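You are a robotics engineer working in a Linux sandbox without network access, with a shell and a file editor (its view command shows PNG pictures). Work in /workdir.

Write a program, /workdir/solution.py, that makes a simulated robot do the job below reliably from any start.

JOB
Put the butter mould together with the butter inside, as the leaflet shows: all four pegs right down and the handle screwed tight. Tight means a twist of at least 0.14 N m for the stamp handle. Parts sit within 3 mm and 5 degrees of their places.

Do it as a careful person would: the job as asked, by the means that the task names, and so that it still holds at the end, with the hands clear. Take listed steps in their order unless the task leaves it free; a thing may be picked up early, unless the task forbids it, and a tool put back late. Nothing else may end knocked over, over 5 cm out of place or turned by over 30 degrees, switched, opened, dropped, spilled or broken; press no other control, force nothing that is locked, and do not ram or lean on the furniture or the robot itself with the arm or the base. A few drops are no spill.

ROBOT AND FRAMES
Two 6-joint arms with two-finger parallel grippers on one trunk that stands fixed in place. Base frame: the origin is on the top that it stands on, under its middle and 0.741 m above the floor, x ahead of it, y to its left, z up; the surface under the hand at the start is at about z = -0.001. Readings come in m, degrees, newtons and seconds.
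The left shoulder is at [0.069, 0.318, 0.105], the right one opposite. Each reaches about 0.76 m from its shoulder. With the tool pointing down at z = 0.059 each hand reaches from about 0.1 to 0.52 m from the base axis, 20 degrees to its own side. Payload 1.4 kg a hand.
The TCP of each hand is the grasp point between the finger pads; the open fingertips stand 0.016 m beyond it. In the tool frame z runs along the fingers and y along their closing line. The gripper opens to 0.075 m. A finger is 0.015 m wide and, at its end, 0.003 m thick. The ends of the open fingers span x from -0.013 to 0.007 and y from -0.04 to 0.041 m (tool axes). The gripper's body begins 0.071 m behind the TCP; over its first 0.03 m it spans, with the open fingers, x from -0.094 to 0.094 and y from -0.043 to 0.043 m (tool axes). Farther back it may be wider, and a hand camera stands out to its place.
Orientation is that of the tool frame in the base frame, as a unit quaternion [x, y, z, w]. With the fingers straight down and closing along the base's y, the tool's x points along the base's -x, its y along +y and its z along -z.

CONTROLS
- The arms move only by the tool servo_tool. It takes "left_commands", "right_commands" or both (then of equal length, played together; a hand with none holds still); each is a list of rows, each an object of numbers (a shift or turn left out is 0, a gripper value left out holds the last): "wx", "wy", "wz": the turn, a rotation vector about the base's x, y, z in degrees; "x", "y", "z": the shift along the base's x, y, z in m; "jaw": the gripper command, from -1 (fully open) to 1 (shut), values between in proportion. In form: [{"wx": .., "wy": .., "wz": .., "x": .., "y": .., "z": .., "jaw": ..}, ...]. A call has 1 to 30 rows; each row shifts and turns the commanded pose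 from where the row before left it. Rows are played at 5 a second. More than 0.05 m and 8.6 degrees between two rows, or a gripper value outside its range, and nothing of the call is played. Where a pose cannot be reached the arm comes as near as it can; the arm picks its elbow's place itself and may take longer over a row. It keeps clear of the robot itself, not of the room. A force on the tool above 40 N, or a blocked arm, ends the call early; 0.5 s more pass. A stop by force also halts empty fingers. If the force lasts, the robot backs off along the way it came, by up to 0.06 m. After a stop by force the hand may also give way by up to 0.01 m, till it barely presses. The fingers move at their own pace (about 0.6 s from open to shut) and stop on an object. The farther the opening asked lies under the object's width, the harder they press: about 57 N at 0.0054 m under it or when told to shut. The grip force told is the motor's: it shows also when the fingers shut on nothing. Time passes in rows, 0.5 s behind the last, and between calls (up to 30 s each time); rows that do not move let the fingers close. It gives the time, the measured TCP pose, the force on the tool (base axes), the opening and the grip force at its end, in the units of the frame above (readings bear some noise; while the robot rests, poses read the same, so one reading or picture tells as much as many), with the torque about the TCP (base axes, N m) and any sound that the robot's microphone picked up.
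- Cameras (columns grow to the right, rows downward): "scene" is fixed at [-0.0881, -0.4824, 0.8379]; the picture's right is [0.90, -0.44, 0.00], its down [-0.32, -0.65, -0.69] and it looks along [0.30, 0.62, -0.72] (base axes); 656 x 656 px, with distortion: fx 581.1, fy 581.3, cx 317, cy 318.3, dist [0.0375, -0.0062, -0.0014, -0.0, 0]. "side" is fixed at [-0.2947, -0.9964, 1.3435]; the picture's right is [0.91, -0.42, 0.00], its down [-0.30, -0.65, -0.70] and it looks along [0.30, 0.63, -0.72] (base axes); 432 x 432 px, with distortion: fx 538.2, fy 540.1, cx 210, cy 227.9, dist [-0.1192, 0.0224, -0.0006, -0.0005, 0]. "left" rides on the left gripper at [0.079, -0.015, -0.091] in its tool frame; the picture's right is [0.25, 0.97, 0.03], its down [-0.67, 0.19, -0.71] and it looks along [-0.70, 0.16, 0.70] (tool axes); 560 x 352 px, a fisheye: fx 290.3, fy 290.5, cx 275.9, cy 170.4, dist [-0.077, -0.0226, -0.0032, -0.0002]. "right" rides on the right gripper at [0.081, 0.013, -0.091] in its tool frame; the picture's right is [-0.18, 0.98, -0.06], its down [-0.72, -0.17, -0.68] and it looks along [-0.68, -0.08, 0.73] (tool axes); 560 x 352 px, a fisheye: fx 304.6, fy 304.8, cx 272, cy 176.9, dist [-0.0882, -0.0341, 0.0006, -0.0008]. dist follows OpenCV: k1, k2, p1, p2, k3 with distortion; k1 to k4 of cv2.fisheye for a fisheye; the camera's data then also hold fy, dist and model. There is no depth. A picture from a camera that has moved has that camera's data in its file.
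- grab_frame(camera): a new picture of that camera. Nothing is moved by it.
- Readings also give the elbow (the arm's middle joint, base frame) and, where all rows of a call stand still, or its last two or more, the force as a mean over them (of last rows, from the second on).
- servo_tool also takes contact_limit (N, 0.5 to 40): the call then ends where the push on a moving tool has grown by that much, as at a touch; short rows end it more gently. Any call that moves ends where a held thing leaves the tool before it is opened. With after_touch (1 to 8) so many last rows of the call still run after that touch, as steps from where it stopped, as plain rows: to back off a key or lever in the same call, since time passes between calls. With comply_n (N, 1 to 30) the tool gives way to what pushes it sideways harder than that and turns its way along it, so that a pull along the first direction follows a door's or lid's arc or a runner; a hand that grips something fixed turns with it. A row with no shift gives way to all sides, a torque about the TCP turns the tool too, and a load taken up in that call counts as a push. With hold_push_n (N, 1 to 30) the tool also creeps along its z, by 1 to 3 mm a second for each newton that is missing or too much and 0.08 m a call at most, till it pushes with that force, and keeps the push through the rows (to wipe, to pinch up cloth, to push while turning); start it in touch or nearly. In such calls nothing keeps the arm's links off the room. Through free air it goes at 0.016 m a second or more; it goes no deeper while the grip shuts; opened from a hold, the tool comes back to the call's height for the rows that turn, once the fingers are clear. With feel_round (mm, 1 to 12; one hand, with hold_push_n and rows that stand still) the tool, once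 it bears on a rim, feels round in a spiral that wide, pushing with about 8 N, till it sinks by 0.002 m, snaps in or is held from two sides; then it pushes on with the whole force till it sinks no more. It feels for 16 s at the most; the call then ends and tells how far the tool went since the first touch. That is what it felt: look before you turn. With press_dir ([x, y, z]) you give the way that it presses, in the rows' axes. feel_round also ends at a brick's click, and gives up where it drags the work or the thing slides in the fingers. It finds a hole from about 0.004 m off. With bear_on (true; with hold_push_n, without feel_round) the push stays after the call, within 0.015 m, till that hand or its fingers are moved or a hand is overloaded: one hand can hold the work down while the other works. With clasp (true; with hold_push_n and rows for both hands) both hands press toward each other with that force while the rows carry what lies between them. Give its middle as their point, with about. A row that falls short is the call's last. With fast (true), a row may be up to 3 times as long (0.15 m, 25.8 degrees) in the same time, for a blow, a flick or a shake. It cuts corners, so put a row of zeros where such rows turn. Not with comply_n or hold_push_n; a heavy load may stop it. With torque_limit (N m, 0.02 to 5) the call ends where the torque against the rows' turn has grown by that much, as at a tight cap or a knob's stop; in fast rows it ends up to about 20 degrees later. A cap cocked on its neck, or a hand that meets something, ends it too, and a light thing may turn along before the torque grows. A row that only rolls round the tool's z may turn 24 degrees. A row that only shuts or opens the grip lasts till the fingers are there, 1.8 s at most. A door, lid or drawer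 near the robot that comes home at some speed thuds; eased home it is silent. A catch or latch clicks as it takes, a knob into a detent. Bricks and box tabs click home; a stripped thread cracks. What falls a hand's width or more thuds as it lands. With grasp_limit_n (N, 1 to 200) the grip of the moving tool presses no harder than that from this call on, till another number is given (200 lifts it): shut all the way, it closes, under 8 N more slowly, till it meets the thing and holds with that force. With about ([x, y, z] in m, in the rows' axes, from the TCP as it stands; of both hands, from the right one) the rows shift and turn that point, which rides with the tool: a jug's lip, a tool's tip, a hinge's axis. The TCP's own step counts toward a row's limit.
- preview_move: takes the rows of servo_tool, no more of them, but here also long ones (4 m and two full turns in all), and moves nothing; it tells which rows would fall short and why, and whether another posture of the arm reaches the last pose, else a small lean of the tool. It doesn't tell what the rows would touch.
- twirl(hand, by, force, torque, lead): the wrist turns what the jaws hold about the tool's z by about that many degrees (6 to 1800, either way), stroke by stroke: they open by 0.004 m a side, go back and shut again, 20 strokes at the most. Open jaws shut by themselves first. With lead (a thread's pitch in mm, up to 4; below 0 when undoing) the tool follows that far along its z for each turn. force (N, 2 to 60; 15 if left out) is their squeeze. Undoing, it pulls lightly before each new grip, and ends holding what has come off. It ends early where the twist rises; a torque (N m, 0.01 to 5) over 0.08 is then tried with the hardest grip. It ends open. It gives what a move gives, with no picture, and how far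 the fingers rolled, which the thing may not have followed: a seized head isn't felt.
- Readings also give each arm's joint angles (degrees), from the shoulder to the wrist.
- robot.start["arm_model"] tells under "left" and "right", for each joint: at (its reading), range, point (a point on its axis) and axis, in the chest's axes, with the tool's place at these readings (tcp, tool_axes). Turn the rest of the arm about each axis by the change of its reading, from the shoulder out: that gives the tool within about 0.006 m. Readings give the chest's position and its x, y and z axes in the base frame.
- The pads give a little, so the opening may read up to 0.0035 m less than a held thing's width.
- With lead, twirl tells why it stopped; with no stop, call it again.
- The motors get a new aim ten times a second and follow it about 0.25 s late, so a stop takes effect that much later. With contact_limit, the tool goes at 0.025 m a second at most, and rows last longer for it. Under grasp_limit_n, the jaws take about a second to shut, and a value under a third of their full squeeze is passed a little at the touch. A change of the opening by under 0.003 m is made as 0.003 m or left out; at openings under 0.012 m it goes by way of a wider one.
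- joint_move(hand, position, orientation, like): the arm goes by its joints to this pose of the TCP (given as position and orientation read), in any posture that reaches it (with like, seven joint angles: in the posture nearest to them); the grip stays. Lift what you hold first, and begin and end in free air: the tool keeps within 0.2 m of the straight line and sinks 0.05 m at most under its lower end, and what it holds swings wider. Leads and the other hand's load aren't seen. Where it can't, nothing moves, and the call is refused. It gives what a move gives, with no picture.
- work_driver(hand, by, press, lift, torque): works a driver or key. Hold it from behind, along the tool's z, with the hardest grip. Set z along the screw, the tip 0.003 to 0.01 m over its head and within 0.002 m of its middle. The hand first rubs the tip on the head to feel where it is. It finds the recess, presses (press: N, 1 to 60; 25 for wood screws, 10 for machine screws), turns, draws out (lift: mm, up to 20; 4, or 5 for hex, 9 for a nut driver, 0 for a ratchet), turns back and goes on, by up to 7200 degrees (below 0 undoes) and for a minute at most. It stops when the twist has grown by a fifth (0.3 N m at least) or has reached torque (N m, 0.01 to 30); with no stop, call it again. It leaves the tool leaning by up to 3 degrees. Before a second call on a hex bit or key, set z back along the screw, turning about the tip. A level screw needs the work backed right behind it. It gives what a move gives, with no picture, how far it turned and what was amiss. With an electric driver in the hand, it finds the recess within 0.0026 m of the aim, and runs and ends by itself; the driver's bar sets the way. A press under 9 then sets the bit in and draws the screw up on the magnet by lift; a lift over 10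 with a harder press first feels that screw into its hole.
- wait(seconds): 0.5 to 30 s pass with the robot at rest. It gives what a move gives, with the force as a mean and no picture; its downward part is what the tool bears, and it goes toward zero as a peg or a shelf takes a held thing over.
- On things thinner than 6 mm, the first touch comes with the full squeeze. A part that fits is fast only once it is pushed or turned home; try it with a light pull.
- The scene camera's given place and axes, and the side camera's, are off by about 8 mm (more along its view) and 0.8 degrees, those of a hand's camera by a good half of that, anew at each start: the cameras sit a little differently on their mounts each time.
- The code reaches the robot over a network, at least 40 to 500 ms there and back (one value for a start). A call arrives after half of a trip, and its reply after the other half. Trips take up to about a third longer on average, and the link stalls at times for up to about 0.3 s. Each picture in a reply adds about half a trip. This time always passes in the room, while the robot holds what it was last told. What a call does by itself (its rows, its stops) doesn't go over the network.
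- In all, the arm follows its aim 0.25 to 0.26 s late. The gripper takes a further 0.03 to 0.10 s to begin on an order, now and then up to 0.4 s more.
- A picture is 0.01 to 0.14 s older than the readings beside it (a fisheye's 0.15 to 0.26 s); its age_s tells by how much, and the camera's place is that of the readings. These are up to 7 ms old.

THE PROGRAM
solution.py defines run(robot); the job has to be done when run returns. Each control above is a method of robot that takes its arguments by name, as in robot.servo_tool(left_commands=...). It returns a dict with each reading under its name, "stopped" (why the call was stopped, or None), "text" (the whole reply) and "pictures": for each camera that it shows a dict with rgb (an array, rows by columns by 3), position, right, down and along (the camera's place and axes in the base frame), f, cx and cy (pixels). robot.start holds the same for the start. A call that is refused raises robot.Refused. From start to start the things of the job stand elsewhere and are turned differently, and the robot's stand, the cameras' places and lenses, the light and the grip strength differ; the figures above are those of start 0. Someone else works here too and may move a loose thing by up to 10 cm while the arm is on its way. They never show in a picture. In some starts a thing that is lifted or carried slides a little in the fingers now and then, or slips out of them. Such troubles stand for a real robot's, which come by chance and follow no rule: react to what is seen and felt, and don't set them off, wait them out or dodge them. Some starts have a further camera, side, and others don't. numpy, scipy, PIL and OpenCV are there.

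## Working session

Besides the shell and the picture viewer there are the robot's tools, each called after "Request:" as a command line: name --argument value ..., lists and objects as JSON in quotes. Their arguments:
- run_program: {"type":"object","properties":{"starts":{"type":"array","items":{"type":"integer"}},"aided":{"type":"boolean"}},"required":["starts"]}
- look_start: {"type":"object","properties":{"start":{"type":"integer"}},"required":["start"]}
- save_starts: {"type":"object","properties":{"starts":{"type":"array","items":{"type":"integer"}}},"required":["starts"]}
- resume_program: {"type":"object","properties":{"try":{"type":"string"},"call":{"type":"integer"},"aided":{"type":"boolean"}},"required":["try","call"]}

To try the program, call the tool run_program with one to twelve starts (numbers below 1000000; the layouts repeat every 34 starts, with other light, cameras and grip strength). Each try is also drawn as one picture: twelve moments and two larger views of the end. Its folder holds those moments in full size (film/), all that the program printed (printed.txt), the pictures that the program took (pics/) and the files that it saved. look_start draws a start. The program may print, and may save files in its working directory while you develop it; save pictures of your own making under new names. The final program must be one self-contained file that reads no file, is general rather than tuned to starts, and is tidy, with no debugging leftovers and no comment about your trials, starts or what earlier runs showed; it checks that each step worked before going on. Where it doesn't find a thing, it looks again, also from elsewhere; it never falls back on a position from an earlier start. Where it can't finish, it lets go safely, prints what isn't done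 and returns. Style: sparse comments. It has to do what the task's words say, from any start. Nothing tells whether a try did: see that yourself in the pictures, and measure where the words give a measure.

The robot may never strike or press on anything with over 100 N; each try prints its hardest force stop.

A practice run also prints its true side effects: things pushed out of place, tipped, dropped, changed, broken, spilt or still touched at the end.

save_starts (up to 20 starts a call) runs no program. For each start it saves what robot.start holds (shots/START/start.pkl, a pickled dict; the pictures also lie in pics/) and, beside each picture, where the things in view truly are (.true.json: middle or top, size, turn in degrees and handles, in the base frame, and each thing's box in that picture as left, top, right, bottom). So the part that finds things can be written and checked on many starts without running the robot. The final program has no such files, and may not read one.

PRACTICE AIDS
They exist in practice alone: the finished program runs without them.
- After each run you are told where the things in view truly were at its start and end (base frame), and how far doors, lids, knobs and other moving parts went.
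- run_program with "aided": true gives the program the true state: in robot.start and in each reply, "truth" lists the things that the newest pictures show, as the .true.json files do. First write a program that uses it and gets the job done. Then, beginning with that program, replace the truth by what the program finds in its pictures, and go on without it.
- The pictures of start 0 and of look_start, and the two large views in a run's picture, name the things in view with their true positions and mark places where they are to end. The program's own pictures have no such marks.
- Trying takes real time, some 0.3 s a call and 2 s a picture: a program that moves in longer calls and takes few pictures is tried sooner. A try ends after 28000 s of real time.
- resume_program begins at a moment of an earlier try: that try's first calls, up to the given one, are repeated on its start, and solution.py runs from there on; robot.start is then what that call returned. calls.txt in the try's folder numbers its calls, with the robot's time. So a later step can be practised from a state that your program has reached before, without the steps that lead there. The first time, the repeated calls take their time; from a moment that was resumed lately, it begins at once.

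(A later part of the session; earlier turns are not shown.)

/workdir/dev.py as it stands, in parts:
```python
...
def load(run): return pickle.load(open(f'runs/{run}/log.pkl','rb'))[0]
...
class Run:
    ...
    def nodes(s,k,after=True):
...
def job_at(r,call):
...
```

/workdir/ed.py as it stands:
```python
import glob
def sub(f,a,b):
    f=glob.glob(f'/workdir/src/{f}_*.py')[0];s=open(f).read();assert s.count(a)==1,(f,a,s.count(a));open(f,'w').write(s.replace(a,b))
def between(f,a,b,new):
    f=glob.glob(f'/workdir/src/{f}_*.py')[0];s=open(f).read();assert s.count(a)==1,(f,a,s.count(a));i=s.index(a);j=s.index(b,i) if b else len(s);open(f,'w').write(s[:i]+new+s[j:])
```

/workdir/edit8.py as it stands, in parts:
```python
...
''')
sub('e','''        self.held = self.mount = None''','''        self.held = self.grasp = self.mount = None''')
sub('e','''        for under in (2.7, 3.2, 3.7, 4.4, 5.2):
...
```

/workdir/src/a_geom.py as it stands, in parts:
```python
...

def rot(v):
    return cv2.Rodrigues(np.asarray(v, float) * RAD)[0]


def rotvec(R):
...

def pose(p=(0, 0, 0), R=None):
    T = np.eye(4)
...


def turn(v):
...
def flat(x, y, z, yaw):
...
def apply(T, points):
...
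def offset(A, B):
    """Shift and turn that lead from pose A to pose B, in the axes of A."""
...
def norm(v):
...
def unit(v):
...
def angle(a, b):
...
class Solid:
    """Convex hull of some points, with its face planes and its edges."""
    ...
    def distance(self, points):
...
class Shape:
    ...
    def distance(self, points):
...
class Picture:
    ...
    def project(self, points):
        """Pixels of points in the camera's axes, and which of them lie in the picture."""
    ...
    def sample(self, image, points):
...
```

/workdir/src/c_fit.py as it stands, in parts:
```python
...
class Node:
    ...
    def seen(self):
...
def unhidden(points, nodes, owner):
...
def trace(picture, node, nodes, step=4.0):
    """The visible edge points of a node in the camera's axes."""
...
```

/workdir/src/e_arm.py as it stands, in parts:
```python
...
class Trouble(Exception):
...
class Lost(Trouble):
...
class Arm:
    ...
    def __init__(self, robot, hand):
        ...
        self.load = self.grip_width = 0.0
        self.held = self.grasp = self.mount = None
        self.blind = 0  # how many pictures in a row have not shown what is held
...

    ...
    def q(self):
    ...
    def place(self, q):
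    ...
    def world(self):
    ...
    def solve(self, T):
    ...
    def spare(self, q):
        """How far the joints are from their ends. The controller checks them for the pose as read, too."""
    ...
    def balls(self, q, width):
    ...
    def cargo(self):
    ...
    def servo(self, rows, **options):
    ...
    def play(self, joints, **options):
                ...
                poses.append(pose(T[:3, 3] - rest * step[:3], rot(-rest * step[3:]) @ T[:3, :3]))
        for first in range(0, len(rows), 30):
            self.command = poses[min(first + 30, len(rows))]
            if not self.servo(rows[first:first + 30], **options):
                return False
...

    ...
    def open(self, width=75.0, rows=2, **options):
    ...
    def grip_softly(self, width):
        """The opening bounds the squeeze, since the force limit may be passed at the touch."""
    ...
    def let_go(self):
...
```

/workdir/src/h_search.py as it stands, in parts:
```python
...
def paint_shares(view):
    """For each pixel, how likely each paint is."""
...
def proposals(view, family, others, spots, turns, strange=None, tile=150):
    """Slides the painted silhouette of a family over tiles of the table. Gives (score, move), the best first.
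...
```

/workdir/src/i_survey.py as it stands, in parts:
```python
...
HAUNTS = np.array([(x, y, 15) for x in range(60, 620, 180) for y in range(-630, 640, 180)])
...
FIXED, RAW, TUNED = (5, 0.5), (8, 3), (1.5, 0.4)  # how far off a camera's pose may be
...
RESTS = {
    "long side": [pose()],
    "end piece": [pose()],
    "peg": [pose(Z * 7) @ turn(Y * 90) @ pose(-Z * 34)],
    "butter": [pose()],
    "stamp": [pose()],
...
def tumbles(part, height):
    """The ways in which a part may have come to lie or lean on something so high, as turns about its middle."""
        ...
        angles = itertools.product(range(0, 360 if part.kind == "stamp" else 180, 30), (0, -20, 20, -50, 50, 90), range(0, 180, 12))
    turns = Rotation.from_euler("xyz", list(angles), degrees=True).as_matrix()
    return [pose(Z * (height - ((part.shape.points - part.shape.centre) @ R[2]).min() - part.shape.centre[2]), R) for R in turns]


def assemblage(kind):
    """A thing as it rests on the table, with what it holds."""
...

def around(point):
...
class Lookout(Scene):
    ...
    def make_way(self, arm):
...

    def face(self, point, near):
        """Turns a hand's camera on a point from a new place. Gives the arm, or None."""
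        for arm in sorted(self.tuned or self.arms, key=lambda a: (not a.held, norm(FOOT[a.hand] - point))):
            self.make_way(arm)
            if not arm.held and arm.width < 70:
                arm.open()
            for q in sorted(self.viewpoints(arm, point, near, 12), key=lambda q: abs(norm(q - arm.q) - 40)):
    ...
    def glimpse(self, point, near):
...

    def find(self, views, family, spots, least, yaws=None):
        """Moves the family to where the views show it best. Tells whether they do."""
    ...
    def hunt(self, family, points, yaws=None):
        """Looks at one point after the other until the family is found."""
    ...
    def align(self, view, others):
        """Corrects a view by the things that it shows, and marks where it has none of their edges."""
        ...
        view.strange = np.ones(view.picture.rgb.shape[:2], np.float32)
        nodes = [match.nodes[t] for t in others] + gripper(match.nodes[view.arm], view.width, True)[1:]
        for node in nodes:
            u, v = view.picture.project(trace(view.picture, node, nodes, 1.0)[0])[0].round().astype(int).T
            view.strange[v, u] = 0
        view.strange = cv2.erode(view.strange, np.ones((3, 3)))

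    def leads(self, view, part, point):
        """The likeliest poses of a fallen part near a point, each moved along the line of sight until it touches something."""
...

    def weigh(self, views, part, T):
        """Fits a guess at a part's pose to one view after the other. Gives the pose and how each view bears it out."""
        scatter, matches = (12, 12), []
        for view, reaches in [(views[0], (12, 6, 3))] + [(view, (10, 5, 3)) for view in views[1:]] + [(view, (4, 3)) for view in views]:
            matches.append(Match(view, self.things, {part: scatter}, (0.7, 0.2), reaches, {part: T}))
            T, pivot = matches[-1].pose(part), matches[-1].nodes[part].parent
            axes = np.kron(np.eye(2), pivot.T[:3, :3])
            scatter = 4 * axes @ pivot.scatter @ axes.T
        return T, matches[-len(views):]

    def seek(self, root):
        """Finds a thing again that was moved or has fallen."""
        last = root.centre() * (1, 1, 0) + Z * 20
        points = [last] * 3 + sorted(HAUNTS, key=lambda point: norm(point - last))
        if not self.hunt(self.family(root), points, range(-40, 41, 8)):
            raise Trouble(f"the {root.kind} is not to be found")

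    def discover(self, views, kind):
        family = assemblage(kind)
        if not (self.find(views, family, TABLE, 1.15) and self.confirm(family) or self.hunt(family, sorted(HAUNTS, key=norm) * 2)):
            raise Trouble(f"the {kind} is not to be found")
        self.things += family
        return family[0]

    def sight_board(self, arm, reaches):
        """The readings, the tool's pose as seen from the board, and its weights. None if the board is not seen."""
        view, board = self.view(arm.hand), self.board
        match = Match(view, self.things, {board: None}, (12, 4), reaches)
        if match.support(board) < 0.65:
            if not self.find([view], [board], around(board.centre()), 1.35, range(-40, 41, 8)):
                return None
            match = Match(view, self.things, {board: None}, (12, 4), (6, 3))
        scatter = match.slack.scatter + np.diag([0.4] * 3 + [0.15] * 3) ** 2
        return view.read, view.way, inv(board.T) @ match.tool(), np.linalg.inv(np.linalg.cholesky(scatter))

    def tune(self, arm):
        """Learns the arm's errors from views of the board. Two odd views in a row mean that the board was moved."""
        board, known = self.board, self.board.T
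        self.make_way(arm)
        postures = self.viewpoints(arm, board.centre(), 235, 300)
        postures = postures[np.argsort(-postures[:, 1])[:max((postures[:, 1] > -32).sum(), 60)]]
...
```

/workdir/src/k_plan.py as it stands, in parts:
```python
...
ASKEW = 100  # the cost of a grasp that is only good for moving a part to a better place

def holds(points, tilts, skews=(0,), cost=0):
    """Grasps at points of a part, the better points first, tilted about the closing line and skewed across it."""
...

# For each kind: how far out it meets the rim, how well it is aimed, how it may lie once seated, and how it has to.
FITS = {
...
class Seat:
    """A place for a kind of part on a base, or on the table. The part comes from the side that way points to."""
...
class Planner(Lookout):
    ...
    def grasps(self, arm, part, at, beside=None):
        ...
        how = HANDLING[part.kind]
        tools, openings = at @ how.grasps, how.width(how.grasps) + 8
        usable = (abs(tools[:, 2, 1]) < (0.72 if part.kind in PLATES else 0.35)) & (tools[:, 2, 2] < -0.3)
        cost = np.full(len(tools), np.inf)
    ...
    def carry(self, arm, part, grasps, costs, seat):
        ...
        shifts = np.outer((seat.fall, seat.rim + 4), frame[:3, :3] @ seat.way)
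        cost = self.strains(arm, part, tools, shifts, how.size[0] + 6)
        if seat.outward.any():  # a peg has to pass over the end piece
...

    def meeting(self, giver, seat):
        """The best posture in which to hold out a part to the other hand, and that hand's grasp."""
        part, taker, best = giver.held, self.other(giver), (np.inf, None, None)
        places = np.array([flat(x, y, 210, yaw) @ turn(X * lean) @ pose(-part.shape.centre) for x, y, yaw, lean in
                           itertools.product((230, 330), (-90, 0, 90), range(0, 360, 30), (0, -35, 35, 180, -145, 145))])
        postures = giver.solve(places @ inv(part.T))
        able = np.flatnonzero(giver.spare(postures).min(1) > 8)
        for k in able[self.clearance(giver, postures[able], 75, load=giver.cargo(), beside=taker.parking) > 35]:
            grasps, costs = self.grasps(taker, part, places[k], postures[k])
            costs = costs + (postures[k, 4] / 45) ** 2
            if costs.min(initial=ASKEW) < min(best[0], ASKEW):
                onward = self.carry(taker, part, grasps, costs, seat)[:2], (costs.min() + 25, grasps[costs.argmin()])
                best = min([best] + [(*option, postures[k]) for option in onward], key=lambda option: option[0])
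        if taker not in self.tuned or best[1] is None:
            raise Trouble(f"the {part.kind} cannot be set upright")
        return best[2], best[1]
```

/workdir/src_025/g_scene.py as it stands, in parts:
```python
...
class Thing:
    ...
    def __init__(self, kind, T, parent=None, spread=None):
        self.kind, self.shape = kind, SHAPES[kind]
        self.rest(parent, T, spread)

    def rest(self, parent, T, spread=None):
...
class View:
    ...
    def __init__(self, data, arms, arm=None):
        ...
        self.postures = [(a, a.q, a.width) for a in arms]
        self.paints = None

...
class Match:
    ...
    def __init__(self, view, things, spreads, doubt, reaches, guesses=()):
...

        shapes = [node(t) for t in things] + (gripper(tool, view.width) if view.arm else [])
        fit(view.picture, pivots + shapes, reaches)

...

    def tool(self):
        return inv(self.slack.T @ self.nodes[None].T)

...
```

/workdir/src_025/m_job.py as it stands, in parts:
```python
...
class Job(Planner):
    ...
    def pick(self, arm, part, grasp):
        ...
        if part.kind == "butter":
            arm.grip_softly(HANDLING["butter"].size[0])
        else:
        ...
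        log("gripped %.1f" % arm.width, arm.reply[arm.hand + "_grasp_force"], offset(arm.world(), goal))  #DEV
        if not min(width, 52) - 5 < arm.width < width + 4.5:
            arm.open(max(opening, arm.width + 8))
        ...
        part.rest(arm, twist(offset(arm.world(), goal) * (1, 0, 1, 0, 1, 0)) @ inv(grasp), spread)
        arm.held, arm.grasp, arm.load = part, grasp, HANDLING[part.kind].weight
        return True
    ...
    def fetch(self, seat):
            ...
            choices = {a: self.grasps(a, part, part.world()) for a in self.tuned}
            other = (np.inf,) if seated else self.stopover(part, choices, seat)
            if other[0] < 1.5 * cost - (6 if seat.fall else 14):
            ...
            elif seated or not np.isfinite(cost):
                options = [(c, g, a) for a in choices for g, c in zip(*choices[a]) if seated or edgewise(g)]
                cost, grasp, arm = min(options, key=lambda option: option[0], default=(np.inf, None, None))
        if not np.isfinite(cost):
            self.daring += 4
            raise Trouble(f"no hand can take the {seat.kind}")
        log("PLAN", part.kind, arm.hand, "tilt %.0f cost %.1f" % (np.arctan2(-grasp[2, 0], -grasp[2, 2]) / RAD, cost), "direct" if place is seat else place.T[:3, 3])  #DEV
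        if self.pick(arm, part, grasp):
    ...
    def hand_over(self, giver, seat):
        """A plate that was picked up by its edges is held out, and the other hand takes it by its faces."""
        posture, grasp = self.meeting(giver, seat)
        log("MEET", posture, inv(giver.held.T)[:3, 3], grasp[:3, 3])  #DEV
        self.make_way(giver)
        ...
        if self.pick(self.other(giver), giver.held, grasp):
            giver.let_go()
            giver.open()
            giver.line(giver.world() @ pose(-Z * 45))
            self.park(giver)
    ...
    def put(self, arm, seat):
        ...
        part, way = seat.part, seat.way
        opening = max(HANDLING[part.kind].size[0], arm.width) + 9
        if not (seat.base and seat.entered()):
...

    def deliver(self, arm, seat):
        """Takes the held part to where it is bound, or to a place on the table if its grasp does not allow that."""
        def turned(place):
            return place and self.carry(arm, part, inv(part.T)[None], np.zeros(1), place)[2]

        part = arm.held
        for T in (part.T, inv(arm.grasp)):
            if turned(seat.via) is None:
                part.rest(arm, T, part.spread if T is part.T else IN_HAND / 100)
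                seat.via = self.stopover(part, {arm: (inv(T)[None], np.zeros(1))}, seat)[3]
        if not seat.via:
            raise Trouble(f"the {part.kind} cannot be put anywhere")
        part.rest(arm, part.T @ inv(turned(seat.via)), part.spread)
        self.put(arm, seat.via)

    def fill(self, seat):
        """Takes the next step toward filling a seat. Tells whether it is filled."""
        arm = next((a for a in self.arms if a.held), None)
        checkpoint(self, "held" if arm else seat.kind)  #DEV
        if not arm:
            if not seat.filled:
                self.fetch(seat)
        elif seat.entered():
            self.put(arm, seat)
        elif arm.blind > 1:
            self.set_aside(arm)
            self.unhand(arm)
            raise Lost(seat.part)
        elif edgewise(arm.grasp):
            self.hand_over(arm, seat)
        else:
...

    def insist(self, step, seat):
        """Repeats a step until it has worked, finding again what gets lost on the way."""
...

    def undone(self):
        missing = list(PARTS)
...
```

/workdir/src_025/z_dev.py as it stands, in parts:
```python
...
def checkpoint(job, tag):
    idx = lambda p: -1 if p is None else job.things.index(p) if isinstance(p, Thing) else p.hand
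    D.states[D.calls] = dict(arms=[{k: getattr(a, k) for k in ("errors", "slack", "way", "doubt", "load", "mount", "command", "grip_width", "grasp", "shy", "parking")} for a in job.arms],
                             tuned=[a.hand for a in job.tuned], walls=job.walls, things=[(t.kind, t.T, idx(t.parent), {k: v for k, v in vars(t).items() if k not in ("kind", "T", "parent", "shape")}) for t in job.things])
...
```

View /workdir/pics/m.png

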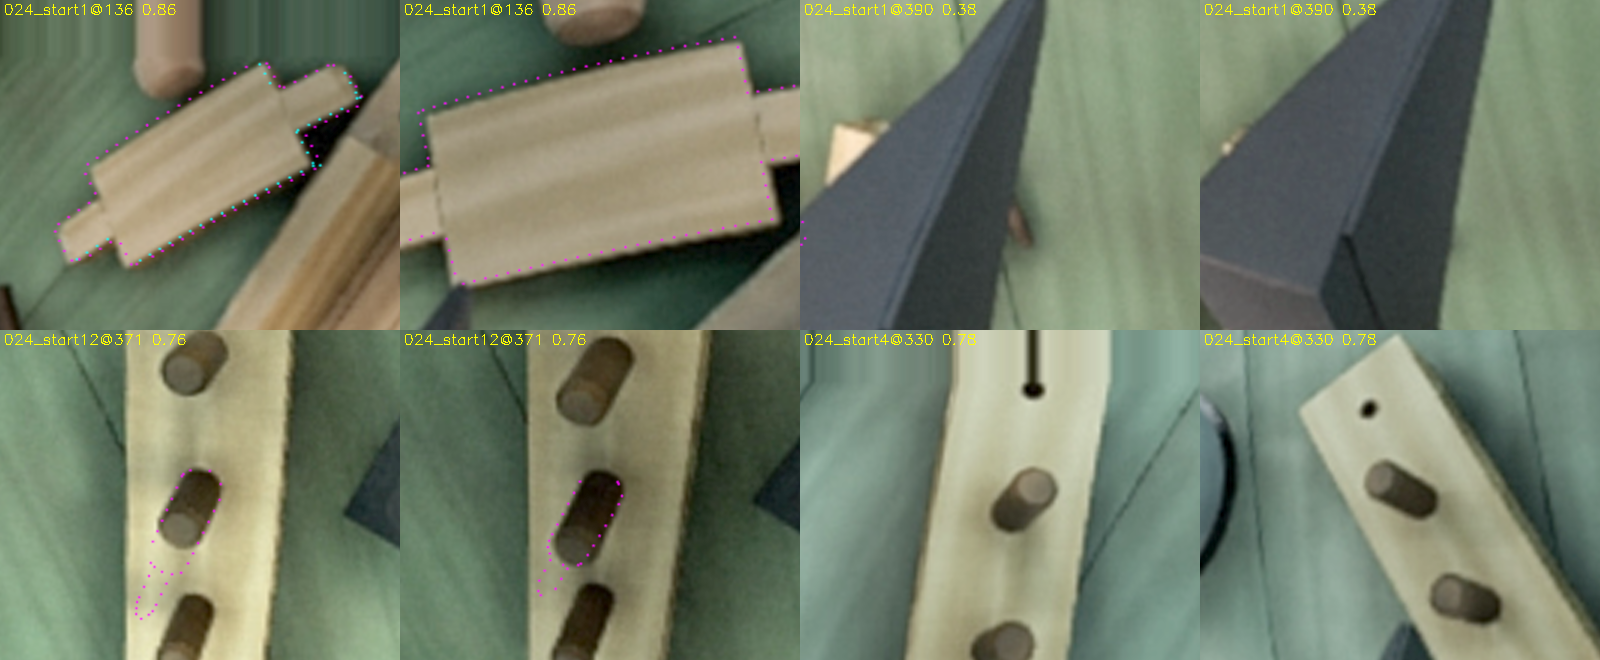

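```bash
cd /workdir && python3 - <<'E'
from ed import *
between('i','    def weigh(self','    def discover','''    def weigh(self, views, part, T):
        """Fits a guess at a part's pose to one view after the other. Gives its merit, how many views show it, and the pose."""
        scatter, matches = (12, 12), []
        for view, reaches in [(view, (12, 6, 3)) for view in views] + [(view, (4, 3)) for view in views]:
            matches.append(Match(view, self.things, {part: scatter}, TUNED, reaches, {part: T}))
            T, pivot = matches[-1].pose(part), matches[-1].nodes[part].parent
            axes = np.kron(np.eye(2), pivot.T[:3, :3])
            scatter = axes @ pivot.scatter @ axes.T + np.eye(6)
        matches = matches[len(views):]
        counts = np.array([match.nodes[part].count for match in matches])
        merit = counts @ [match.merit(part) for match in matches] / (counts.sum() + 4)
        afloat = abs(self.distance(apply(T, part.shape.outposts), [part]).min())
        return merit - np.clip(afloat - 4, 0, 5) / 50, sum(match.support(part) > 0.5 for match in matches), T

    def recover(self, part, point):
        """Tells whether two views agree on a loose part near a point, however it lies."""
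        views, guesses = [], [part.origin]
        for near in (260, 190, 190, 220):
            views = self.glimpse(point, near + part.shape.radius) + views[:1]
            if not views:
                break
            self.align(views[0], [t for t in self.things if t is not part])
            merit, shown, T = max((self.weigh(views, part, T) for T in guesses + self.leads(views[0], part, point)),
                                  key=lambda result: result[0])
            point, guesses = apply(T, part.shape.centre), [part.origin, T]
            log("recover", part.kind, "%.2f" % merit, shown, point, round(angle(T[:3, 2], Z)), error(Thing(part.kind, T)))  #DEV
            if merit < 0.58:
                break
            if merit > 0.7 and shown == 2:
                up = max(np.vstack([T[:3, :3].T, -T[:3, :3].T]), key=lambda axis: axis[2])
                part.rest(None, pose(point, rot(np.cross(up, Z) / RAD * (angle(up, Z) < 3))) @ pose(-point) @ T)
                return True
        return False

    def seek(self, root):
        """Finds a thing again that was moved or has fallen."""
        last = root.centre() * (1, 1, 0) + Z * 20
        points = [last] * 3 + sorted(HAUNTS, key=lambda point: norm(point - last))
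        if root.kind in RESTS:
            found = any(self.recover(root, point) for point in points[1:10] + points)
        else:
            found = self.hunt(self.family(root), points, range(-40, 41, 8))
        if not found:
            raise Trouble(f"the {root.kind} is not to be found")

''')
sub('g','''    def tool(self):
        return inv(self.slack.T''','''    def merit(self, thing):
        """Like support, but an edge that another thing accounts for tells less, and the colour tells too."""
        node, view, shares = self.nodes[thing], self.view, [0]
        if not len(node.hits):
            return 0
        for solid in thing.shape.solids:
            points = apply(node.seen(), 0.6 * solid.points[::1 + len(solid.points) // 16] + 0.4 * solid.centre)
            pixels, inside = view.picture.project(points)
            u, v = pixels[inside & unhidden(points, self.shapes, node)].round().astype(int).T
            shares += list(0.2 * paint_shares(view)[solid.paint][v, u] - 0.4 * paint_shares(view)["table"][v, u])
        return self.support(thing) * (0.6 + 0.4 * view.picture.sample(view.strange, node.hits[None])[0].mean()) + np.mean(shares)

    def tool(self):
        return inv(self.slack.T''')
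sub('g','''        shapes = [node(t) for t in things] + (gripper(tool, view.width) if view.arm else [])
        fit(view.picture, pivots + shapes, reaches)''','''        self.shapes = [node(t) for t in things] + (gripper(tool, view.width) if view.arm else [])
        fit(view.picture, pivots + self.shapes, reaches)''')
sub('g','self.paints = None','self.paints = self.strange = None')
sub('g','''        self.kind, self.shape = kind, SHAPES[kind]
''','''        self.kind, self.shape = kind, SHAPES[kind]
        self.origin = T  # where it stood when a hand last came for it
''')
sub('i','''        nodes = [match.nodes[t] for t in others] + gripper(match.nodes[view.arm], view.width, True)[1:]
        for node in nodes:
            u, v = view.picture.project(trace(view.picture, node, nodes, 1.0)[0])[0].round().astype(int).T
''','''        for node in filter(lambda node: node.shape, match.shapes):
            u, v = view.picture.project(trace(view.picture, node, match.shapes, 1.0)[0])[0].round().astype(int).T
''')
sub('m','''        self.make_way(arm)
        above = (''','''        self.make_way(arm)
        part.origin = part.world()
        above = (''')
E
cat > t58.py <<'E'
from t55 import *
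R={}
def log(*a): L.append(' '.join(map(str,a[2:4])))
for d in DR[int(sys.argv[1])::2]:
    if len(sys.argv)>2 and d['kind'] not in sys.argv[2:]: continue
    t0=time.time();sc,part,views=setup(d);rng=np.random.default_rng(0);point=d['true'][0]*(1,1,0)+rng.uniform(-60,60,3)*(1,1,0);L=[]
    part.origin=d['origin'];sc.glimpse=lambda *a:[views.pop(0)] if views else [];ok=False
    while views and not ok: ok=sc.recover(part,point)
    R[d['name']]=part.T if ok else None;w=wrong(part,part.T,d['true'])
    if not ok or w[0]>6 or w[1]>4 or float(L[-1].split()[0])<.8: print(d['name'],d['kind'],'%.0fs'%(time.time()-t0),ok,L,'err %.0f %.0f'%w,flush=True)
pickle.dump(R,open(f'R{sys.argv[1]}.pkl','wb'))
E
(OMP_NUM_THREADS=1 timeout 570 python3 t58.py 0 > d0.txt 2>&1 &  OMP_NUM_THREADS=1 timeout 570 python3 t58.py 1 > d1.txt 2>&1; wait); cat d0.txt d1.txt | cut -c1-150
```

```text
024_start1@136 long side 18s True [] err 4 18
024_start1@390 peg 14s False [] err 241 80
Traceback (most recent call last):
  File "/workdir/t58.py", line 10, in <module>
    if not ok or w[0]>6 or w[1]>4 or float(L[-1].split()[0])<.8: print(d['name'],d['kind'],'%.0fs'%(time.time()-t0),ok,L,'err %.0f %.0f'%w,flush=True)
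                                           ~^^^^
IndexError: list index out of range
Traceback (most recent call last):
  File "/workdir/t58.py", line 10, in <module>
    if not ok or w[0]>6 or w[1]>4 or float(L[-1].split()[0])<.8: print(d['name'],d['kind'],'%.0fs'%(time.time()-t0),ok,L,'err %.0f %.0f'%w,flush=True)
                                           ~^^^^
IndexError: list index out of range
```

```bash
cd /workdir && sed -i 's/^def log(\*a): L.append(\(.*\))$/import dev;dev.log=lambda *a: L.append(\1)/' t58.py && cat > t59.py <<'E'
from t55 import *
d=next(d for d in DR if d['name']==sys.argv[1]);sc,part,views=setup(d);views=views[:2];ims=[]
for v in views: sc.align(v,[t for t in sc.things if t is not part]);print(v.eye()[:3,3],apply(v.slack,d['true'][0])-d['true'][0],rotvec(v.slack[:3,:3]),v.true)
for v in views:
  res=sorted([sc.weigh([v],part,T) for T in sc.leads(v,part,d['true'][0])],key=lambda r:-r[0])
  print([(round(r[0],2),np.round(wrong(part,r[2],d['true']))) for r in res[:4]])
  for r in res[:3]: q=sc.weigh(views[::-1],part,r[2]);print('  ',q[:2],np.round(wrong(part,q[2],d['true'])))
E
python3 t59.py 024_start1@136
```

```text
[327.47 245.06 374.8 ] [-0.95  1.01 -1.58] [-0.09  0.17  0.49] (array([548., 176.,   7.]), 90, 28.0)
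[485.12 208.37 287.24] [-0.23 -0.24 -0.38] [-0.13 -0.12 -0.11] (array([548., 176.,   7.]), 90, 28.0)
[(np.float64(0.83), array([25., 19.])), (np.float64(0.82), array([27., 19.])), (np.float64(0.81), array([26., 19.])), (np.float64(0.79), array([24., 19.]))]
   (np.float64(0.7989255649857707), 1) [3. 5.]
   (np.float64(0.8433939679948141), 2) [ 4. 18.]
   (np.float64(0.8506952107829965), 2) [ 4. 18.]
[(np.float64(0.97), array([1., 6.])), (np.float64(0.97), array([1., 6.])), (np.float64(0.97), array([1., 6.])), (np.float64(0.96), array([1., 7.]))]
   (np.float64(0.7932183441601647), 1) [ 4. 11.]
   (np.float64(0.8314886526564966), 2) [ 4. 11.]
   (np.float64(0.7880325495209637), 1) [ 4. 11.]
```

```bash
cd /workdir && python3 - <<'E'
from ed import *
between('i','    def leads(self','    def seek(self','''    def grounded(self, part, T, view):
        """The pose moved along the line of sight until the part touches something."""
        depths = np.arange(-60, 31)
        shifts = np.outer(depths, unit(apply(T, part.shape.centre) - view.eye()[:3, 3]))
        gaps = self.distance(apply(T, part.shape.outposts) + shifts[:, None], [part]).min(1)
        return pose(shifts[(abs(gaps) + abs(depths) / 6).argmin()]) @ T

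    def leads(self, view, part, point):
        """The likeliest poses of a fallen part near a point, not all of them at one place."""
        def ray(T):
            return unit(apply(T, part.shape.centre) - view.eye()[:3, 3])

        others, leads, found = [t for t in self.things if t is not part], [], []
        for spots, height in ((around(point), 8), ([self.board.centre()[:2]], 84)):
            if norm(spots[0] - point[:2]) < 200:
                found += proposals(view, [Thing(part.kind, pose())], others, spots, tumbles(part, height), view.strange)
        for _, T in sorted(found, key=lambda item: -item[0])[:300]:
            if len(leads) < 24 and sum(norm(ray(T) - ray(lead)) < 0.1 for lead in leads) < 10:
                leads.append(self.grounded(part, T, view))
        return leads

    def weigh(self, views, part, T, lying=False):
        """Fits a guess at a part's pose to one view after the other. Gives its merit, how many views show it, and the pose."""
        if lying:
            T = self.grounded(part, toppled(part.shape, T), views[0])
        scatter, matches = np.diag(np.square(level(12, 12, 0.01 if lying else 12))), []
        least = scatter / 150
        for view, reaches in [(view, (12, 6, 3)) for view in views] + [(view, (4, 3)) for view in views]:
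            matches.append(Match(view, self.things, {part: scatter}, (2.5, 0.4), reaches, {part: T}))
            T, pivot = matches[-1].pose(part), matches[-1].nodes[part].parent
            axes = np.kron(np.eye(2), pivot.T[:3, :3])
            scatter = axes @ pivot.scatter @ axes.T + least
        matches = matches[len(views):]
        counts = np.array([match.nodes[part].count for match in matches])
        merit = counts @ [match.merit(part) for match in matches] / (counts.sum() + 4) + 0.06 * lying
        afloat = abs(self.distance(apply(T, part.shape.outposts), [part]).min())
        return merit - np.clip(afloat - 4, 0, 5) / 50, sum(match.support(part) > 0.5 for match in matches), T

    def recover(self, part, point):
        """Tells whether two views agree on a loose part near a point, however it lies."""
        views, guesses = [], [part.origin]
        for near in (260, 190, 190, 220):
            views = self.glimpse(point, near + part.shape.radius) + views[:1]
            if not views:
                break
            self.align(views[0], [t for t in self.things if t is not part])
            fits = sorted((self.weigh(views, part, T) for T in guesses + self.leads(views[0], part, point)), key=first)
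            merit, shown, T = max(fits + [self.weigh(views, part, T, True) for *_, T in fits[-4:]], key=first)
            point, guesses = apply(T, part.shape.centre), [part.origin, T]
            log("recover", part.kind, "%.2f" % merit, shown, point, round(angle(T[:3, 2], Z)), error(Thing(part.kind, T)))  #DEV
            if merit < 0.6:
                break
            if merit > 0.72 and shown == 2:
                part.rest(None, T)
                return True
        return False

''')
sub('i','def assemblage','''def toppled(shape, T):
    """The pose turned about the middle, so that the face under the middle lies level."""
    planes, centre = Solid(shape.points).planes, apply(T, shape.centre)
    face = T[:3, :3] @ planes[(planes[:, :3] @ T[2, :3] / (planes @ np.r_[shape.centre, 1])).argmax(), :3]
    return pose(centre, rot(unit(np.cross(Z, face)) * angle(face, -Z))) @ pose(-centre) @ T


def assemblage''')
sub('a','def rot(v):','''def first(items):
    return items[0]


def rot(v):''')
import re
for f in glob.glob('src/[a-m]_*.py'):
    s=open(f).read();s=re.sub(r'key=lambda (\w+): \1\[0\]','key=first',s);s=re.sub(r'key=lambda (\w+): -\1\[0\]','key=first, reverse=True',s);open(f,'w').write(s)
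sub('e','''        for first in range(0, len(rows), 30):
            self.command = poses[min(first + 30, len(rows))]
            if not self.servo(rows[first:first + 30], **options):''','''        for row in range(0, len(rows), 30):
            self.command = poses[min(row + 30, len(rows))]
            if not self.servo(rows[row:row + 30], **options):''')
E
grep -n "\bfirst\b" src/[a-m]_*.py | grep -v "key=first" | cut -c1-120
(OMP_NUM_THREADS=1 timeout 570 python3 t58.py 0 > d0.txt 2>&1 &  OMP_NUM_THREADS=1 timeout 570 python3 t58.py 1 > d1.txt 2>&1; wait); cat d0.txt d1.txt | cut -c1-150
```

```text
src/a_geom.py:19:def first(items):
src/g_scene.py:212:        """Postures from which the hand's camera sees a point past the fingers, the close and steep o
src/h_search.py:73:    """Slides the painted silhouette of a family over tiles of the table. Gives (score, move), the be
src/k_plan.py:9:    """Grasps at points of a part, the better points first, tilted about the closing line and skewed acr
src/k_plan.py:210:        """Shares out the loose parts among seats of a kind so that none is hard to do. Gives the firs
024_start1@136 long side 20s True ['0.84 1', '0.94 2'] err 6 0
024_start1@390 peg 10s True ['0.48 1', '0.26 1', '0.66 1', '0.74 2'] err 3 0
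024_start31@229 end piece 19s True ['1.01 1', '1.04 2'] err 3 23
024_start31@530 peg 7s True ['0.82 1', '0.79 2'] err 7 1
024_start4@330 peg 6s True ['0.60 1', '0.75 2'] err 104 142
025_start10@422 butter 15s True ['1.04 1', '1.06 2'] err 4 7
024_start12@371 peg 6s True ['0.69 1', '0.72 2'] err 2 0
024_start31@306 peg 11s False ['0.57 1', '0.78 1', '0.74 1', '0.53 1'] err 545 90
025_start15@576 stamp 33s True ['1.02 1', '1.09 2'] err 6 0
```

```bash
cd /workdir && python3 - <<'E'
from ed import *
between('i','    def face(self','    def find(self','''    def face(self, point, near, slant=0):
        """Turns a hand's camera on a point from a new place, the line of sight changed by slant. Gives the arm, or None."""
        def sameness(q):
            before, after = (arm.place(np.array([arm.q, q])) @ arm.mount)[:, :3, 3] - point
            return abs(angle(before, after) - slant) + angle(after, Z) / 4 if slant else abs(norm(q - arm.q) - 40)

        for arm in sorted(self.tuned or self.arms, key=lambda a: (not a.held, norm(FOOT[a.hand] - point))):
            self.make_way(arm)
            if not arm.held and arm.width < 70:
                arm.open()
            for q in sorted(self.viewpoints(arm, point, near, 12 + 3 * slant), key=sameness):
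                if self.route(arm, q, 40) is not None:
                    self.travel(arm, q, 40)
                    return arm
        return None

    def glimpse(self, point, near, slant=0):
        arm = self.face(point, near, slant)
        return [self.view(arm.hand)] if arm else []

''')
sub('i','self.glimpse(point, near + part.shape.radius) +','self.glimpse(point, near + part.shape.radius, 35) +')
sub('i','''[part]).min())
        return merit''','''[part]).min()) * (norm(offset(part.origin, T)[:5]) > 6)
        return merit''')
E
cat > t60.py <<'E'
from t55 import *
import dev
R={**pickle.load(open('R0.pkl','rb')),**pickle.load(open('R1.pkl','rb'))}
class Done(Exception): pass
def pick(s,arm,part,grasp): s.got=(arm,grasp);raise Done
Job.pick=pick
def seat_for(job,part):
    b=job.board;on=lambda k:[t for t in job.things if t.kind==k and t.root() is b]
    n=len(on(part.kind));s=SIGNS[n%2]
    if part.kind=='long side': return Seat(part.kind,b,pose((0,s*36.7,20)),part=part)
    if part.kind=='end piece': return Seat(part.kind,b,flat(s*61,0,20,90),s*X,part=part)
    if part.kind=='peg': return Seat('peg',sorted(on('long side'),key=lambda t:t.T[1,3])[n%2],pose((SIGNS[n//2]*75.6,0,14)),part=part)
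    if part.kind=='handle': return Seat('handle',on('stamp')[0],pose(Z*26.5),part=part)
    return Seat(part.kind,b,pose(Z*(30 if part.kind=='butter' else 74)),part=part)
def case(d):
    run,call=d['name'].split('@');r=Run(run);job=job_at(r,int(call));job.walls=r.states[max(c for c in r.states if c<=int(call))]['walls']
    part=job.things[d['index']];part.parent.held=None;part.rest(None,R[d['name']]);return job,part,seat_for(job,part)
if __name__=='__main__':
  for d in DR[int(sys.argv[1])::2]:
    if R.get(d['name']) is None or len(sys.argv)>2 and not any(a in d['name'] for a in sys.argv[2:]): continue
    job,part,seat=case(d);L=[];dev.log=lambda *a:L.append(' '.join(map(str,a)));t0=time.time()
    for k in range(4):
        try: job.fetch(seat)
        except Trouble: pass
        except Done: break
    print(d['name'],part.kind,'t%.0f'%angle(part.T[:3,2],Z),'daring',job.daring,L and L[-1].split(part.kind)[-1],'%.0fs'%(time.time()-t0),flush=True)
E
(OMP_NUM_THREADS=1 timeout 570 python3 t60.py 0 > d0.txt 2>&1 &  OMP_NUM_THREADS=1 timeout 570 python3 t60.py 1 > d1.txt 2>&1; wait); cat d0.txt d1.txt | cut -c1-110 | grep -vE "daring 0 .* cost [0-9]\.[0-9] direct"
```

```text
024_start1@136 long side t90 daring 4  left tilt -160 cost 134.6 direct 0s
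024_start1@390 peg t90 daring 0  left tilt 90 cost 113.7 [439.44  47.     7.  ] 3s
024_start12@194 end piece t90 daring 0  left tilt -180 cost 131.8 direct 0s
024_start19@166 end piece t62 daring 12  left tilt -180 cost 131.5 direct 1s
024_start28@210 end piece t62 daring 0  right tilt -0 cost 131.4 direct 1s
024_start31@229 end piece t90 daring 0  left tilt -0 cost 130.4 direct 1s
024_start31@530 peg t147 daring 0  right tilt 110 cost 74.6 [170.56  47.     7.  ] 4s
024_start4@330 peg t142 daring 0  right tilt 110 cost 77.3 [ 273.   -300.56    7.  ] 10s
024_start5@411 peg t90 daring 0  right tilt 68 cost 80.7 [217.   -59.44   7.  ] 2s
024_start9@182 end piece t89 daring 0  left tilt -180 cost 130.4 direct 0s
024_start9@390 peg t90 daring 0  right tilt 110 cost 70.8 [ 290. -334.    7.] 5s
025_start10@559 handle t166 daring 8  right tilt -135 cost 44.9 [427.55  21.57  14.02] 10s
025_start13@539 handle t85 daring 0  left tilt -70 cost 38.6 [494.9  180.    14.02] 27s
025_start15@624 handle t85 daring 0  left tilt -50 cost 39.0 [371.57  17.55  14.02] 33s
025_start6@110 long side t123 daring 16 [] 0s
024_start1@324 peg t90 daring 0  right tilt 110 cost 70.7 [ 290. -304.    7.] 9s
024_start28@141 long side t117 daring 4  left tilt -30 cost 141.2 direct 0s
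024_start28@333 end piece t110 daring 0  left tilt -180 cost 131.5 direct 0s
024_start4@154 long side t90 daring 0  left tilt -180 cost 131.0 direct 0s
024_start5@227 long side t115 daring 0  left tilt 40 cost 137.8 direct 0s
025_start10@107 long side t108 daring 0  left tilt -0 cost 130.6 direct 0s
025_start11@112 long side t123 daring 0  right tilt -180 cost 132.4 direct 0s
025_start15@103 long side t101 daring 0  left tilt 150 cost 132.8 direct 0s
025_start2@110 long side t68 daring 0  left tilt -180 cost 130.6 direct 1s
025_start3@415 butter t90 daring 16 [] 0s
025_start8@435 stamp t144 daring 16 [] 0s
```

```bash
cd /workdir && python3 - <<'E'
from ed import *
between('k','def holds','# For each kind','''def holds(points, tilts, skews=(0,), cost=0, swing=0):
    """Grasps at points of a part, the better points first, tilted about the closing line and skewed across it."""
    return [(pose(point, rot(X * skew) @ rot(Z * swing)), tilt, cost + rank / 2 + (point[0] / 45) ** 4 + abs(skew) / 3)
            for rank, point in enumerate(points) for skew in skews for tilt in tilts]


class Handling:
    """How a kind of part is taken. Grasps are tool poses in the part's frame; turns leave the part as it is."""

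    def __init__(self, kind, size, weight, draw, options, step=180, symmetry=None, tilt=(0, 20), flip=None):
        self.kind, self.size, self.weight, self.draw, self.symmetry = kind, size, weight, draw, symmetry or step
        flips = [pose()] + ([pose(Z * flip, rot(X * 180))] if flip else [])
        self.turns = np.array([F @ turn(Z * a) for F in flips for a in range(0, 360, self.symmetry)])
        grasps, costs = [], []
        for F, a, (T, lean, cost) in itertools.product(flips, range(0, 360, step), options):
            end_on = np.exp(-((lean + 42) / 16) ** 2) * (self.symmetry < 180)  # the camera looks along a round part
            grasps.append(F @ turn(Z * a) @ T @ pose(R=rot(Y * lean) @ DOWN) @ pose(-PAD))
            costs.append(cost + ((lean - tilt[0]) / tilt[1]) ** 2 + 8 * end_on)
        self.grasps, self.costs = np.array(grasps), np.array(costs)
        self.widths = np.resize([self.width(grasp) for grasp in grasps[:len(options)]], len(grasps))

    def width(self, grasp):
        """The opening at which the fingers meet the part."""
        between = np.mgrid[-4:5:4, -36.5:37, -4:5:4].reshape(3, -1).T
        return 2 * abs(between[SHAPES[self.kind].distance(apply(grasp, PAD + between)) < 0, 1]).max() + 1


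EDGEWISE = (holds([(x, -4.5, 32) for x in (35, 10, 47, -25)], (0, 15, 30), [90], ASKEW)
            + holds([(x, -7, 32) for x in (35, 10, 47, -25)], (0, -20, -40), [90], ASKEW + 2))
BY_TENON = holds([(72, -3, 32), (78, -5, 32)], range(-40, 61, 20), [90], ASKEW + 6)
BY_MORTISES = holds([(0, -5, z) for z in (31, 33)], (0, -15, 15), [90], ASKEW + 14, 90)
CROSSWISE = [hold for x, tilts in ((4, (90, 110, 130)), (-4, [-90]), (-6.3, (-110, -130)))
             for hold in holds([(x, 0, z) for z in (50, 38, 63)], tilts, cost=ASKEW)]
HANDLING = {how.kind: how for how in (
    Handling("long side", 14, 0.8, 16, holds([(-18, 0, 44), (5, 0, 44), (30, 0, 44), (-44, 0, 48), (-66, 0, 36)],
                                             range(-60, 41, 10)) + EDGEWISE + BY_TENON, flip=64),
    Handling("end piece", 12, 0.55, 16, holds([(-8, 0, 47), (-16, 0, 50), (4, 0, 48), (56, 0, 50), (-56, 0, 52)],
                                              range(-60, 31, 10)) + EDGEWISE + BY_MORTISES, flip=64),
    Handling("peg", 14, 0.05, 34, holds([(0, 0, 60)], range(-60, 41, 10)) + holds([(6.3, 0, 57)], (50, 60), cost=3)
             + holds([(-2.5, 0, 55)], (-50, -60, -68), cost=3) + CROSSWISE, 30, tilt=(-2, 16)),
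    Handling("peg holder", 50, 2, 4, holds([(x, 0, 26) for x in (0, -46, 46)], range(-30, 31, 10))),
    Handling("butter", 52, 2.2, 10, holds([(0, 0, 35)], range(-50, 31, 10))
             + holds([(0, 0, 27)], range(-50, 31, 10), (-10, 10, -20, 20), ASKEW)
             + holds([(12, -6, 22)], (0, 20, 40), [90], ASKEW), tilt=(-10, 9), flip=44),
    Handling("stamp", 12, 0.6, 10, holds([(0, 0, 26.5)], range(-50, 31, 10)), 30, 180, (0, 17)),
    Handling("handle", 34, 0.2, 10, holds([(0, 0, 36)], range(-135, 136, 5))
             + holds([(0, 0, 36)], range(-135, 136, 5), (-25, 25, -45, 45), ASKEW), 30, tilt=(0, 45)))}

''')
sub('k','how.width(how.grasps) + 8','how.widths + 8')
sub('k','how.size[0] + 6','how.size + 6')
sub('m','HANDLING[part.kind].size[0], arm.width','HANDLING[part.kind].size, arm.width')
sub('m','arm.grip_softly(HANDLING["butter"].size[0])','arm.grip_softly(min(width, HANDLING["butter"].size))')
sub('m','min(width, 52) - 5 < arm.width','0.72 * width - 1 < arm.width')
E
python3 - <<'E'
from dev import *
for k,h in HANDLING.items(): print(k,len(h.grasps),np.unique(h.widths))
E
```

```text
long side 364 [14. 24. 64.]
end piece 320 [12. 58. 64.]
peg 408 [14.]
peg holder 42 [50.]
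butter 192 [44. 52. 54. 58. 60.]
stamp 108 [12.]
handle 3300 [34. 36. 44. 46. 48.]
```

```bash
cd /workdir && python3 - <<'E'
from ed import *
sub('k','''options, step=180, symmetry=None, tilt=(0, 20), flip=None):
        self.kind, self.size, self.weight, self.draw, self.symmetry = kind, size, weight, draw, symmetry or step
        flips = [pose()] + ([pose(Z * flip, rot(X * 180))] if flip else [])
        self.turns = np.array([F @ turn(Z * a) for F in flips for a in range(0, 360, self.symmetry)])
        grasps, costs = [], []
        for F, a, (T, lean, cost) in itertools.product(flips, range(0, 360, step), options):
            end_on = np.exp(-((lean + 42) / 16) ** 2) * (self.symmetry < 180)  # the camera looks along a round part
            grasps.append(F @ turn(Z * a) @ T @''','''options, symmetry=180, tilt=(0, 20), flip=None):
        self.kind, self.size, self.weight, self.draw, self.symmetry = kind, size, weight, draw, symmetry
        flips = [pose()] + ([pose(Z * flip, rot(X * 180))] if flip else [])
        self.turns = np.array([F @ turn(Z * a) for F in flips for a in range(0, 360, symmetry)])
        grasps, costs = [], []
        for turned, (T, lean, cost) in itertools.product(self.turns, options):
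            end_on = np.exp(-((lean + 42) / 16) ** 2) * (symmetry < 180)  # the camera looks along a round part
            grasps.append(turned @ T @''')
sub('k','''holds([(0, 0, 26.5)], range(-50, 31, 10)), 30, 180, (0, 17)),''','''BY_STUD + BY_FLANKS, tilt=(0, 17)),''')
sub('k','CROSSWISE = ','''BY_STUD = [hold for swing in range(0, 180, 30) for hold in holds([(0, 0, 26.5)], range(-50, 31, 10), swing=swing)]
BY_FLANKS = holds([(x, 0, z) for z in (4, 0) for x in (-25, 25)], (115, 130, 145, -115, -130, -145), cost=ASKEW)
CROSSWISE = ''')
sub('k','(0.72 if part.kind in PLATES else 0.35)','(0.72 if how.symmetry == 180 else 0.35)')
between('k','    def meeting',None,'''    def meeting(self, giver, seat):
        """The best posture in which to hold out a part to the other hand, and that hand's grasp."""
        part, taker, best = giver.held, self.other(giver), (np.inf, None, None)
        turns = itertools.product((0, -35, 35, 180, -145, 145), (0, -35, 35), range(0, 360, 30))
        places = np.array([pose((x, y, 210), R) @ pose(-part.shape.centre) for x in (230, 330) for y in (-90, 0, 90)
                           for R in Rotation.from_euler("xyz", list(turns), degrees=True).as_matrix()])
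        postures = giver.solve(places @ inv(part.T))
        for k in np.flatnonzero(giver.spare(postures).min(1) > 8) if taker in self.tuned else ():
            effort = (postures[k, 4] / 45) ** 2 + 3 * abs(places[k, 2, 0])
            if effort < best[0] and self.clearance(giver, postures[[k]], 75, load=giver.cargo(), beside=taker.parking) > 35:
                grasps, costs = self.grasps(taker, part, places[k], postures[k])
                costs = costs + effort
                if costs.min(initial=ASKEW) < min(best[0], ASKEW):
                    onward = self.carry(taker, part, grasps, costs, seat)[:2], (costs.min() + 25, grasps[costs.argmin()])
                    best = min([best] + [(*option, postures[k]) for option in onward], key=first)
        return best[2], best[1]
''')
sub('k','''        turns = itertools.product((0, -35, 35, 180, -145, 145), (0, -35, 35), range(0, 360, 30))
        places = np.array([pose((x, y, 210), R) @ pose(-part.shape.centre) for x in (230, 330) for y in (-90, 0, 90)
                           for R in Rotation.from_euler("xyz", list(turns), degrees=True).as_matrix()])
''','''        turns = attitudes(itertools.product((0, -35, 35, 180, -145, 145), (0, -35, 35), range(0, 360, 30)))
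        places = np.array([pose((x, y, 210), R) @ pose(-part.shape.centre) for R in turns for x in (230, 330) for y in (-90, 0, 90)])
''')
sub('a','def pose(','''def attitudes(angles):
    """Rotations from roll, pitch and yaw."""
    return Rotation.from_euler("xyz", list(angles), degrees=True).as_matrix()


def pose(''')
sub('i','''    turns = Rotation.from_euler("xyz", list(angles), degrees=True).as_matrix()
    return [pose(Z * (height - ((part.shape.points - part.shape.centre) @ R[2]).min() - part.shape.centre[2]), R) for R in turns]
''','''    corners = part.shape.points - part.shape.centre
    return [pose(Z * (height - (corners @ R[2]).min() - part.shape.centre[2]), R) for R in attitudes(angles)]
''')
sub('m','''                options = [(c, g, a) for a in choices for g, c in zip(*choices[a]) if seated or edgewise(g)]
                cost, grasp, arm = min(options, key=first, default=(np.inf, None, None))
''','''                options = [(c, g, a, seat if seated else None) for a in choices for g, c in zip(*choices[a])]
                cost, grasp, arm, place = min(options, key=first, default=other)
''')
sub('m','other = (np.inf,) if seated else','other = (np.inf, None, None, None) if seated else')
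sub('m','"direct" if place is seat else place.T[:3, 3])','"direct" if place is seat else place and place.T[:3, 3])')
sub('m','''        """A plate that was picked up by its edges is held out, and the other hand takes it by its faces."""
        posture, grasp = self.meeting(giver, seat)
''','''        """A part that cannot be set upright is held out to the other hand, or else laid down as it hangs."""
        posture, grasp = self.meeting(giver, seat)
        if grasp is None:
            self.abandon(giver)
''')
sub('m','''            giver.let_go()
            giver.open()
''','''            seat.via = seat
            giver.let_go()
            giver.open()
''')
between('m','    def deliver','    def insist','''    def deliver(self, arm, seat):
        """Takes the held part to where it is bound, or to a place on the table if its grasp does not allow that."""
        def turned(place):
            return self.carry(arm, part, *hold, place)[2]

        part, hold = arm.held, (inv(arm.held.T)[None], np.zeros(1))
        if seat.via and turned(seat.via) is None:
            seat.via = self.stopover(part, {arm: hold}, seat)[3]
        if seat.via:
            part.rest(arm, part.T @ inv(turned(seat.via)), part.spread)
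            self.put(arm, seat.via)
        else:
            self.hand_over(arm, seat)

    def fill(self, seat):
        """Takes the next step toward filling a seat. Tells whether it is filled."""
        arm = next((a for a in self.arms if a.held), None)
        checkpoint(self, "held" if arm else seat.kind)  #DEV
        if not arm:
            if not seat.filled:
                self.fetch(seat)
        elif seat.entered():
            self.put(arm, seat)
        elif arm.blind > 1:
            self.abandon(arm)
        else:
            self.deliver(arm, seat)
        return seat.filled

''')
sub('m','''    def undone(self):''','''    def abandon(self, arm):
        part = arm.held
        self.set_aside(arm)
        self.unhand(arm)
        raise Lost(part)

    def undone(self):''')
sub('m','arm.held, arm.grasp, arm.load = part, grasp, HANDLING','arm.held, arm.load = part, HANDLING')
sub('e','self.held = self.grasp = self.mount','self.held = self.mount')
sub('z','"grip_width", "grasp", ','"grip_width", ')
E
python3 - <<'E'
s=open('/workdir/t60.py').read()
s=s.replace("""    print(d['name'],part.kind,'t%""","""    if L and L[-1].endswith('None'):
        arm,g=job.got;T=part.T;part.rest(arm,inv(g));arm.held=part;q,g=job.meeting(arm,seat);L[-1]+=' meet %s'%(q if q is None else q.round());part.T=T
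    print(d['name'],part.kind,'t%""")
open('/workdir/t60.py','w').write(s)
E
(for k in 0 1; do OMP_NUM_THREADS=1 timeout 570 python3 t60.py $k @136 @166 6@110 @415 @435 @141 @194 @227 > d$k.txt 2>&1 & done; wait); cat d0.txt d1.txt | cut -c1-150
```

```text
024_start1@136 long side t90 daring 4  left tilt -160 cost 134.6 None meet [-34. -47.  45. -59.  -3.  76.] 10s
024_start12@194 end piece t90 daring 0  left tilt -180 cost 131.8 None meet [ -53.   -9.   62. -145.   -7.   88.] 8s
024_start19@166 end piece t62 daring 0  left tilt 90 cost 144.3 None meet [-43. -40.  36. -50. -14. -10.] 6s
025_start6@110 long side t123 daring 16 [] 0s
024_start28@141 long side t117 daring 0  left tilt -140 cost 150.6 None meet [-45. -23.  41. -82.  -1.  67.] 8s
024_start5@227 long side t115 daring 0  left tilt 40 cost 137.8 None meet [-89. -19.  47. -87.  48. -89.] 8s
025_start3@415 butter t90 daring 0  left tilt -0 cost 131.3 None meet [-30.   5.  17. -35. -63.  54.] 8s
025_start8@435 stamp t144 daring 12  left tilt -145 cost 176.8 None meet None 3s
```

```bash
cd /workdir && cat > t61.py <<'E'
from t60 import *
np.set_printoptions(precision=0)
d=next(d for d in DR if sys.argv[1] in d['name']);job,part,seat=case(d);how=HANDLING[part.kind];print(part.T[:3].round(2).tolist())
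rows=[]
for arm in job.tuned:
    tools=part.T@how.grasps
    for k in np.flatnonzero((tools[:,2,2]<-.1)):
        q=arm.solve(tools[[k]]);sp=arm.spare(q)[0]
        if sp.min()<-8: continue
        c,r=arm.balls(q,how.widths[k]+8);dd=(job.distance(c[:,:-2],[part])-r[:-2])[0]
        rows.append((min(dd.min(),sp.min()),arm.hand,apply(how.grasps[k],PAD),how.widths[k],'cost %.0f y %.2f z %.2f'%(how.costs[k],tools[k,2,1],tools[k,2,2]),'spare %.0f j%d'%(sp.min(),sp.argmin()),'room %.0f b%d'%(dd.min(),dd.argmin())))
for r in sorted(rows,key=first,reverse=True)[:7]: print(*r[1:])
E
python3 t61.py 6@110; python3 t61.py @435
```

```text
[[-0.12, 0.58, 0.81, 362.81], [0.96, -0.13, 0.24, 361.61], [0.24, 0.81, -0.54, 55.55]]
left [-66.  -0.  28.] 14.0 cost 8 y -0.81 z -0.42 spare 9 j2 room 7 b13
left [-44.  -0.  16.] 14.0 cost 5 y -0.81 z -0.35 spare 10 j2 room 5 b18
left [-44.  -0.  16.] 14.0 cost 3 y -0.81 z -0.42 spare 6 j2 room -1 b31
left [-30.  -0.  20.] 14.0 cost 1 y 0.81 z -0.49 spare 10 j2 room -2 b4
left [-66.  -0.  28.] 14.0 cost 9 y -0.81 z -0.35 spare 13 j5 room -3 b36
left [-44.  -0.  16.] 14.0 cost 6 y -0.81 z -0.26 spare 2 j5 room -5 b36
left [-30.  -0.  20.] 14.0 cost 1 y 0.81 z -0.54 spare 7 j2 room -5 b4
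[[1.0, -0.07, -0.05, 476.75], [-0.09, -0.8, -0.59, 209.88], [-0.0, 0.59, -0.81, 28.53]]
left [-25.   0.   0.] 56.0 cost 174 y -0.59 z -0.66 spare 45 j2 room -10 b36
left [-25.   0.   4.] 56.0 cost 173 y -0.59 z -0.66 spare 45 j2 room -12 b36
left [25. -0.  0.] 56.0 cost 160 y -0.59 z -0.52 spare 40 j2 room -15 b36
left [25. -0.  0.] 56.0 cost 174 y -0.59 z -0.66 spare 52 j4 room -17 b36
left [25. -0.  4.] 56.0 cost 159 y -0.59 z -0.52 spare 40 j2 room -18 b36
left [-25.   0.   4.] 56.0 cost 159 y -0.59 z -0.52 spare 28 j2 room -19 b36
left [25. -0.  4.] 56.0 cost 173 y -0.59 z -0.66 spare 53 j4 room -19 b36
```

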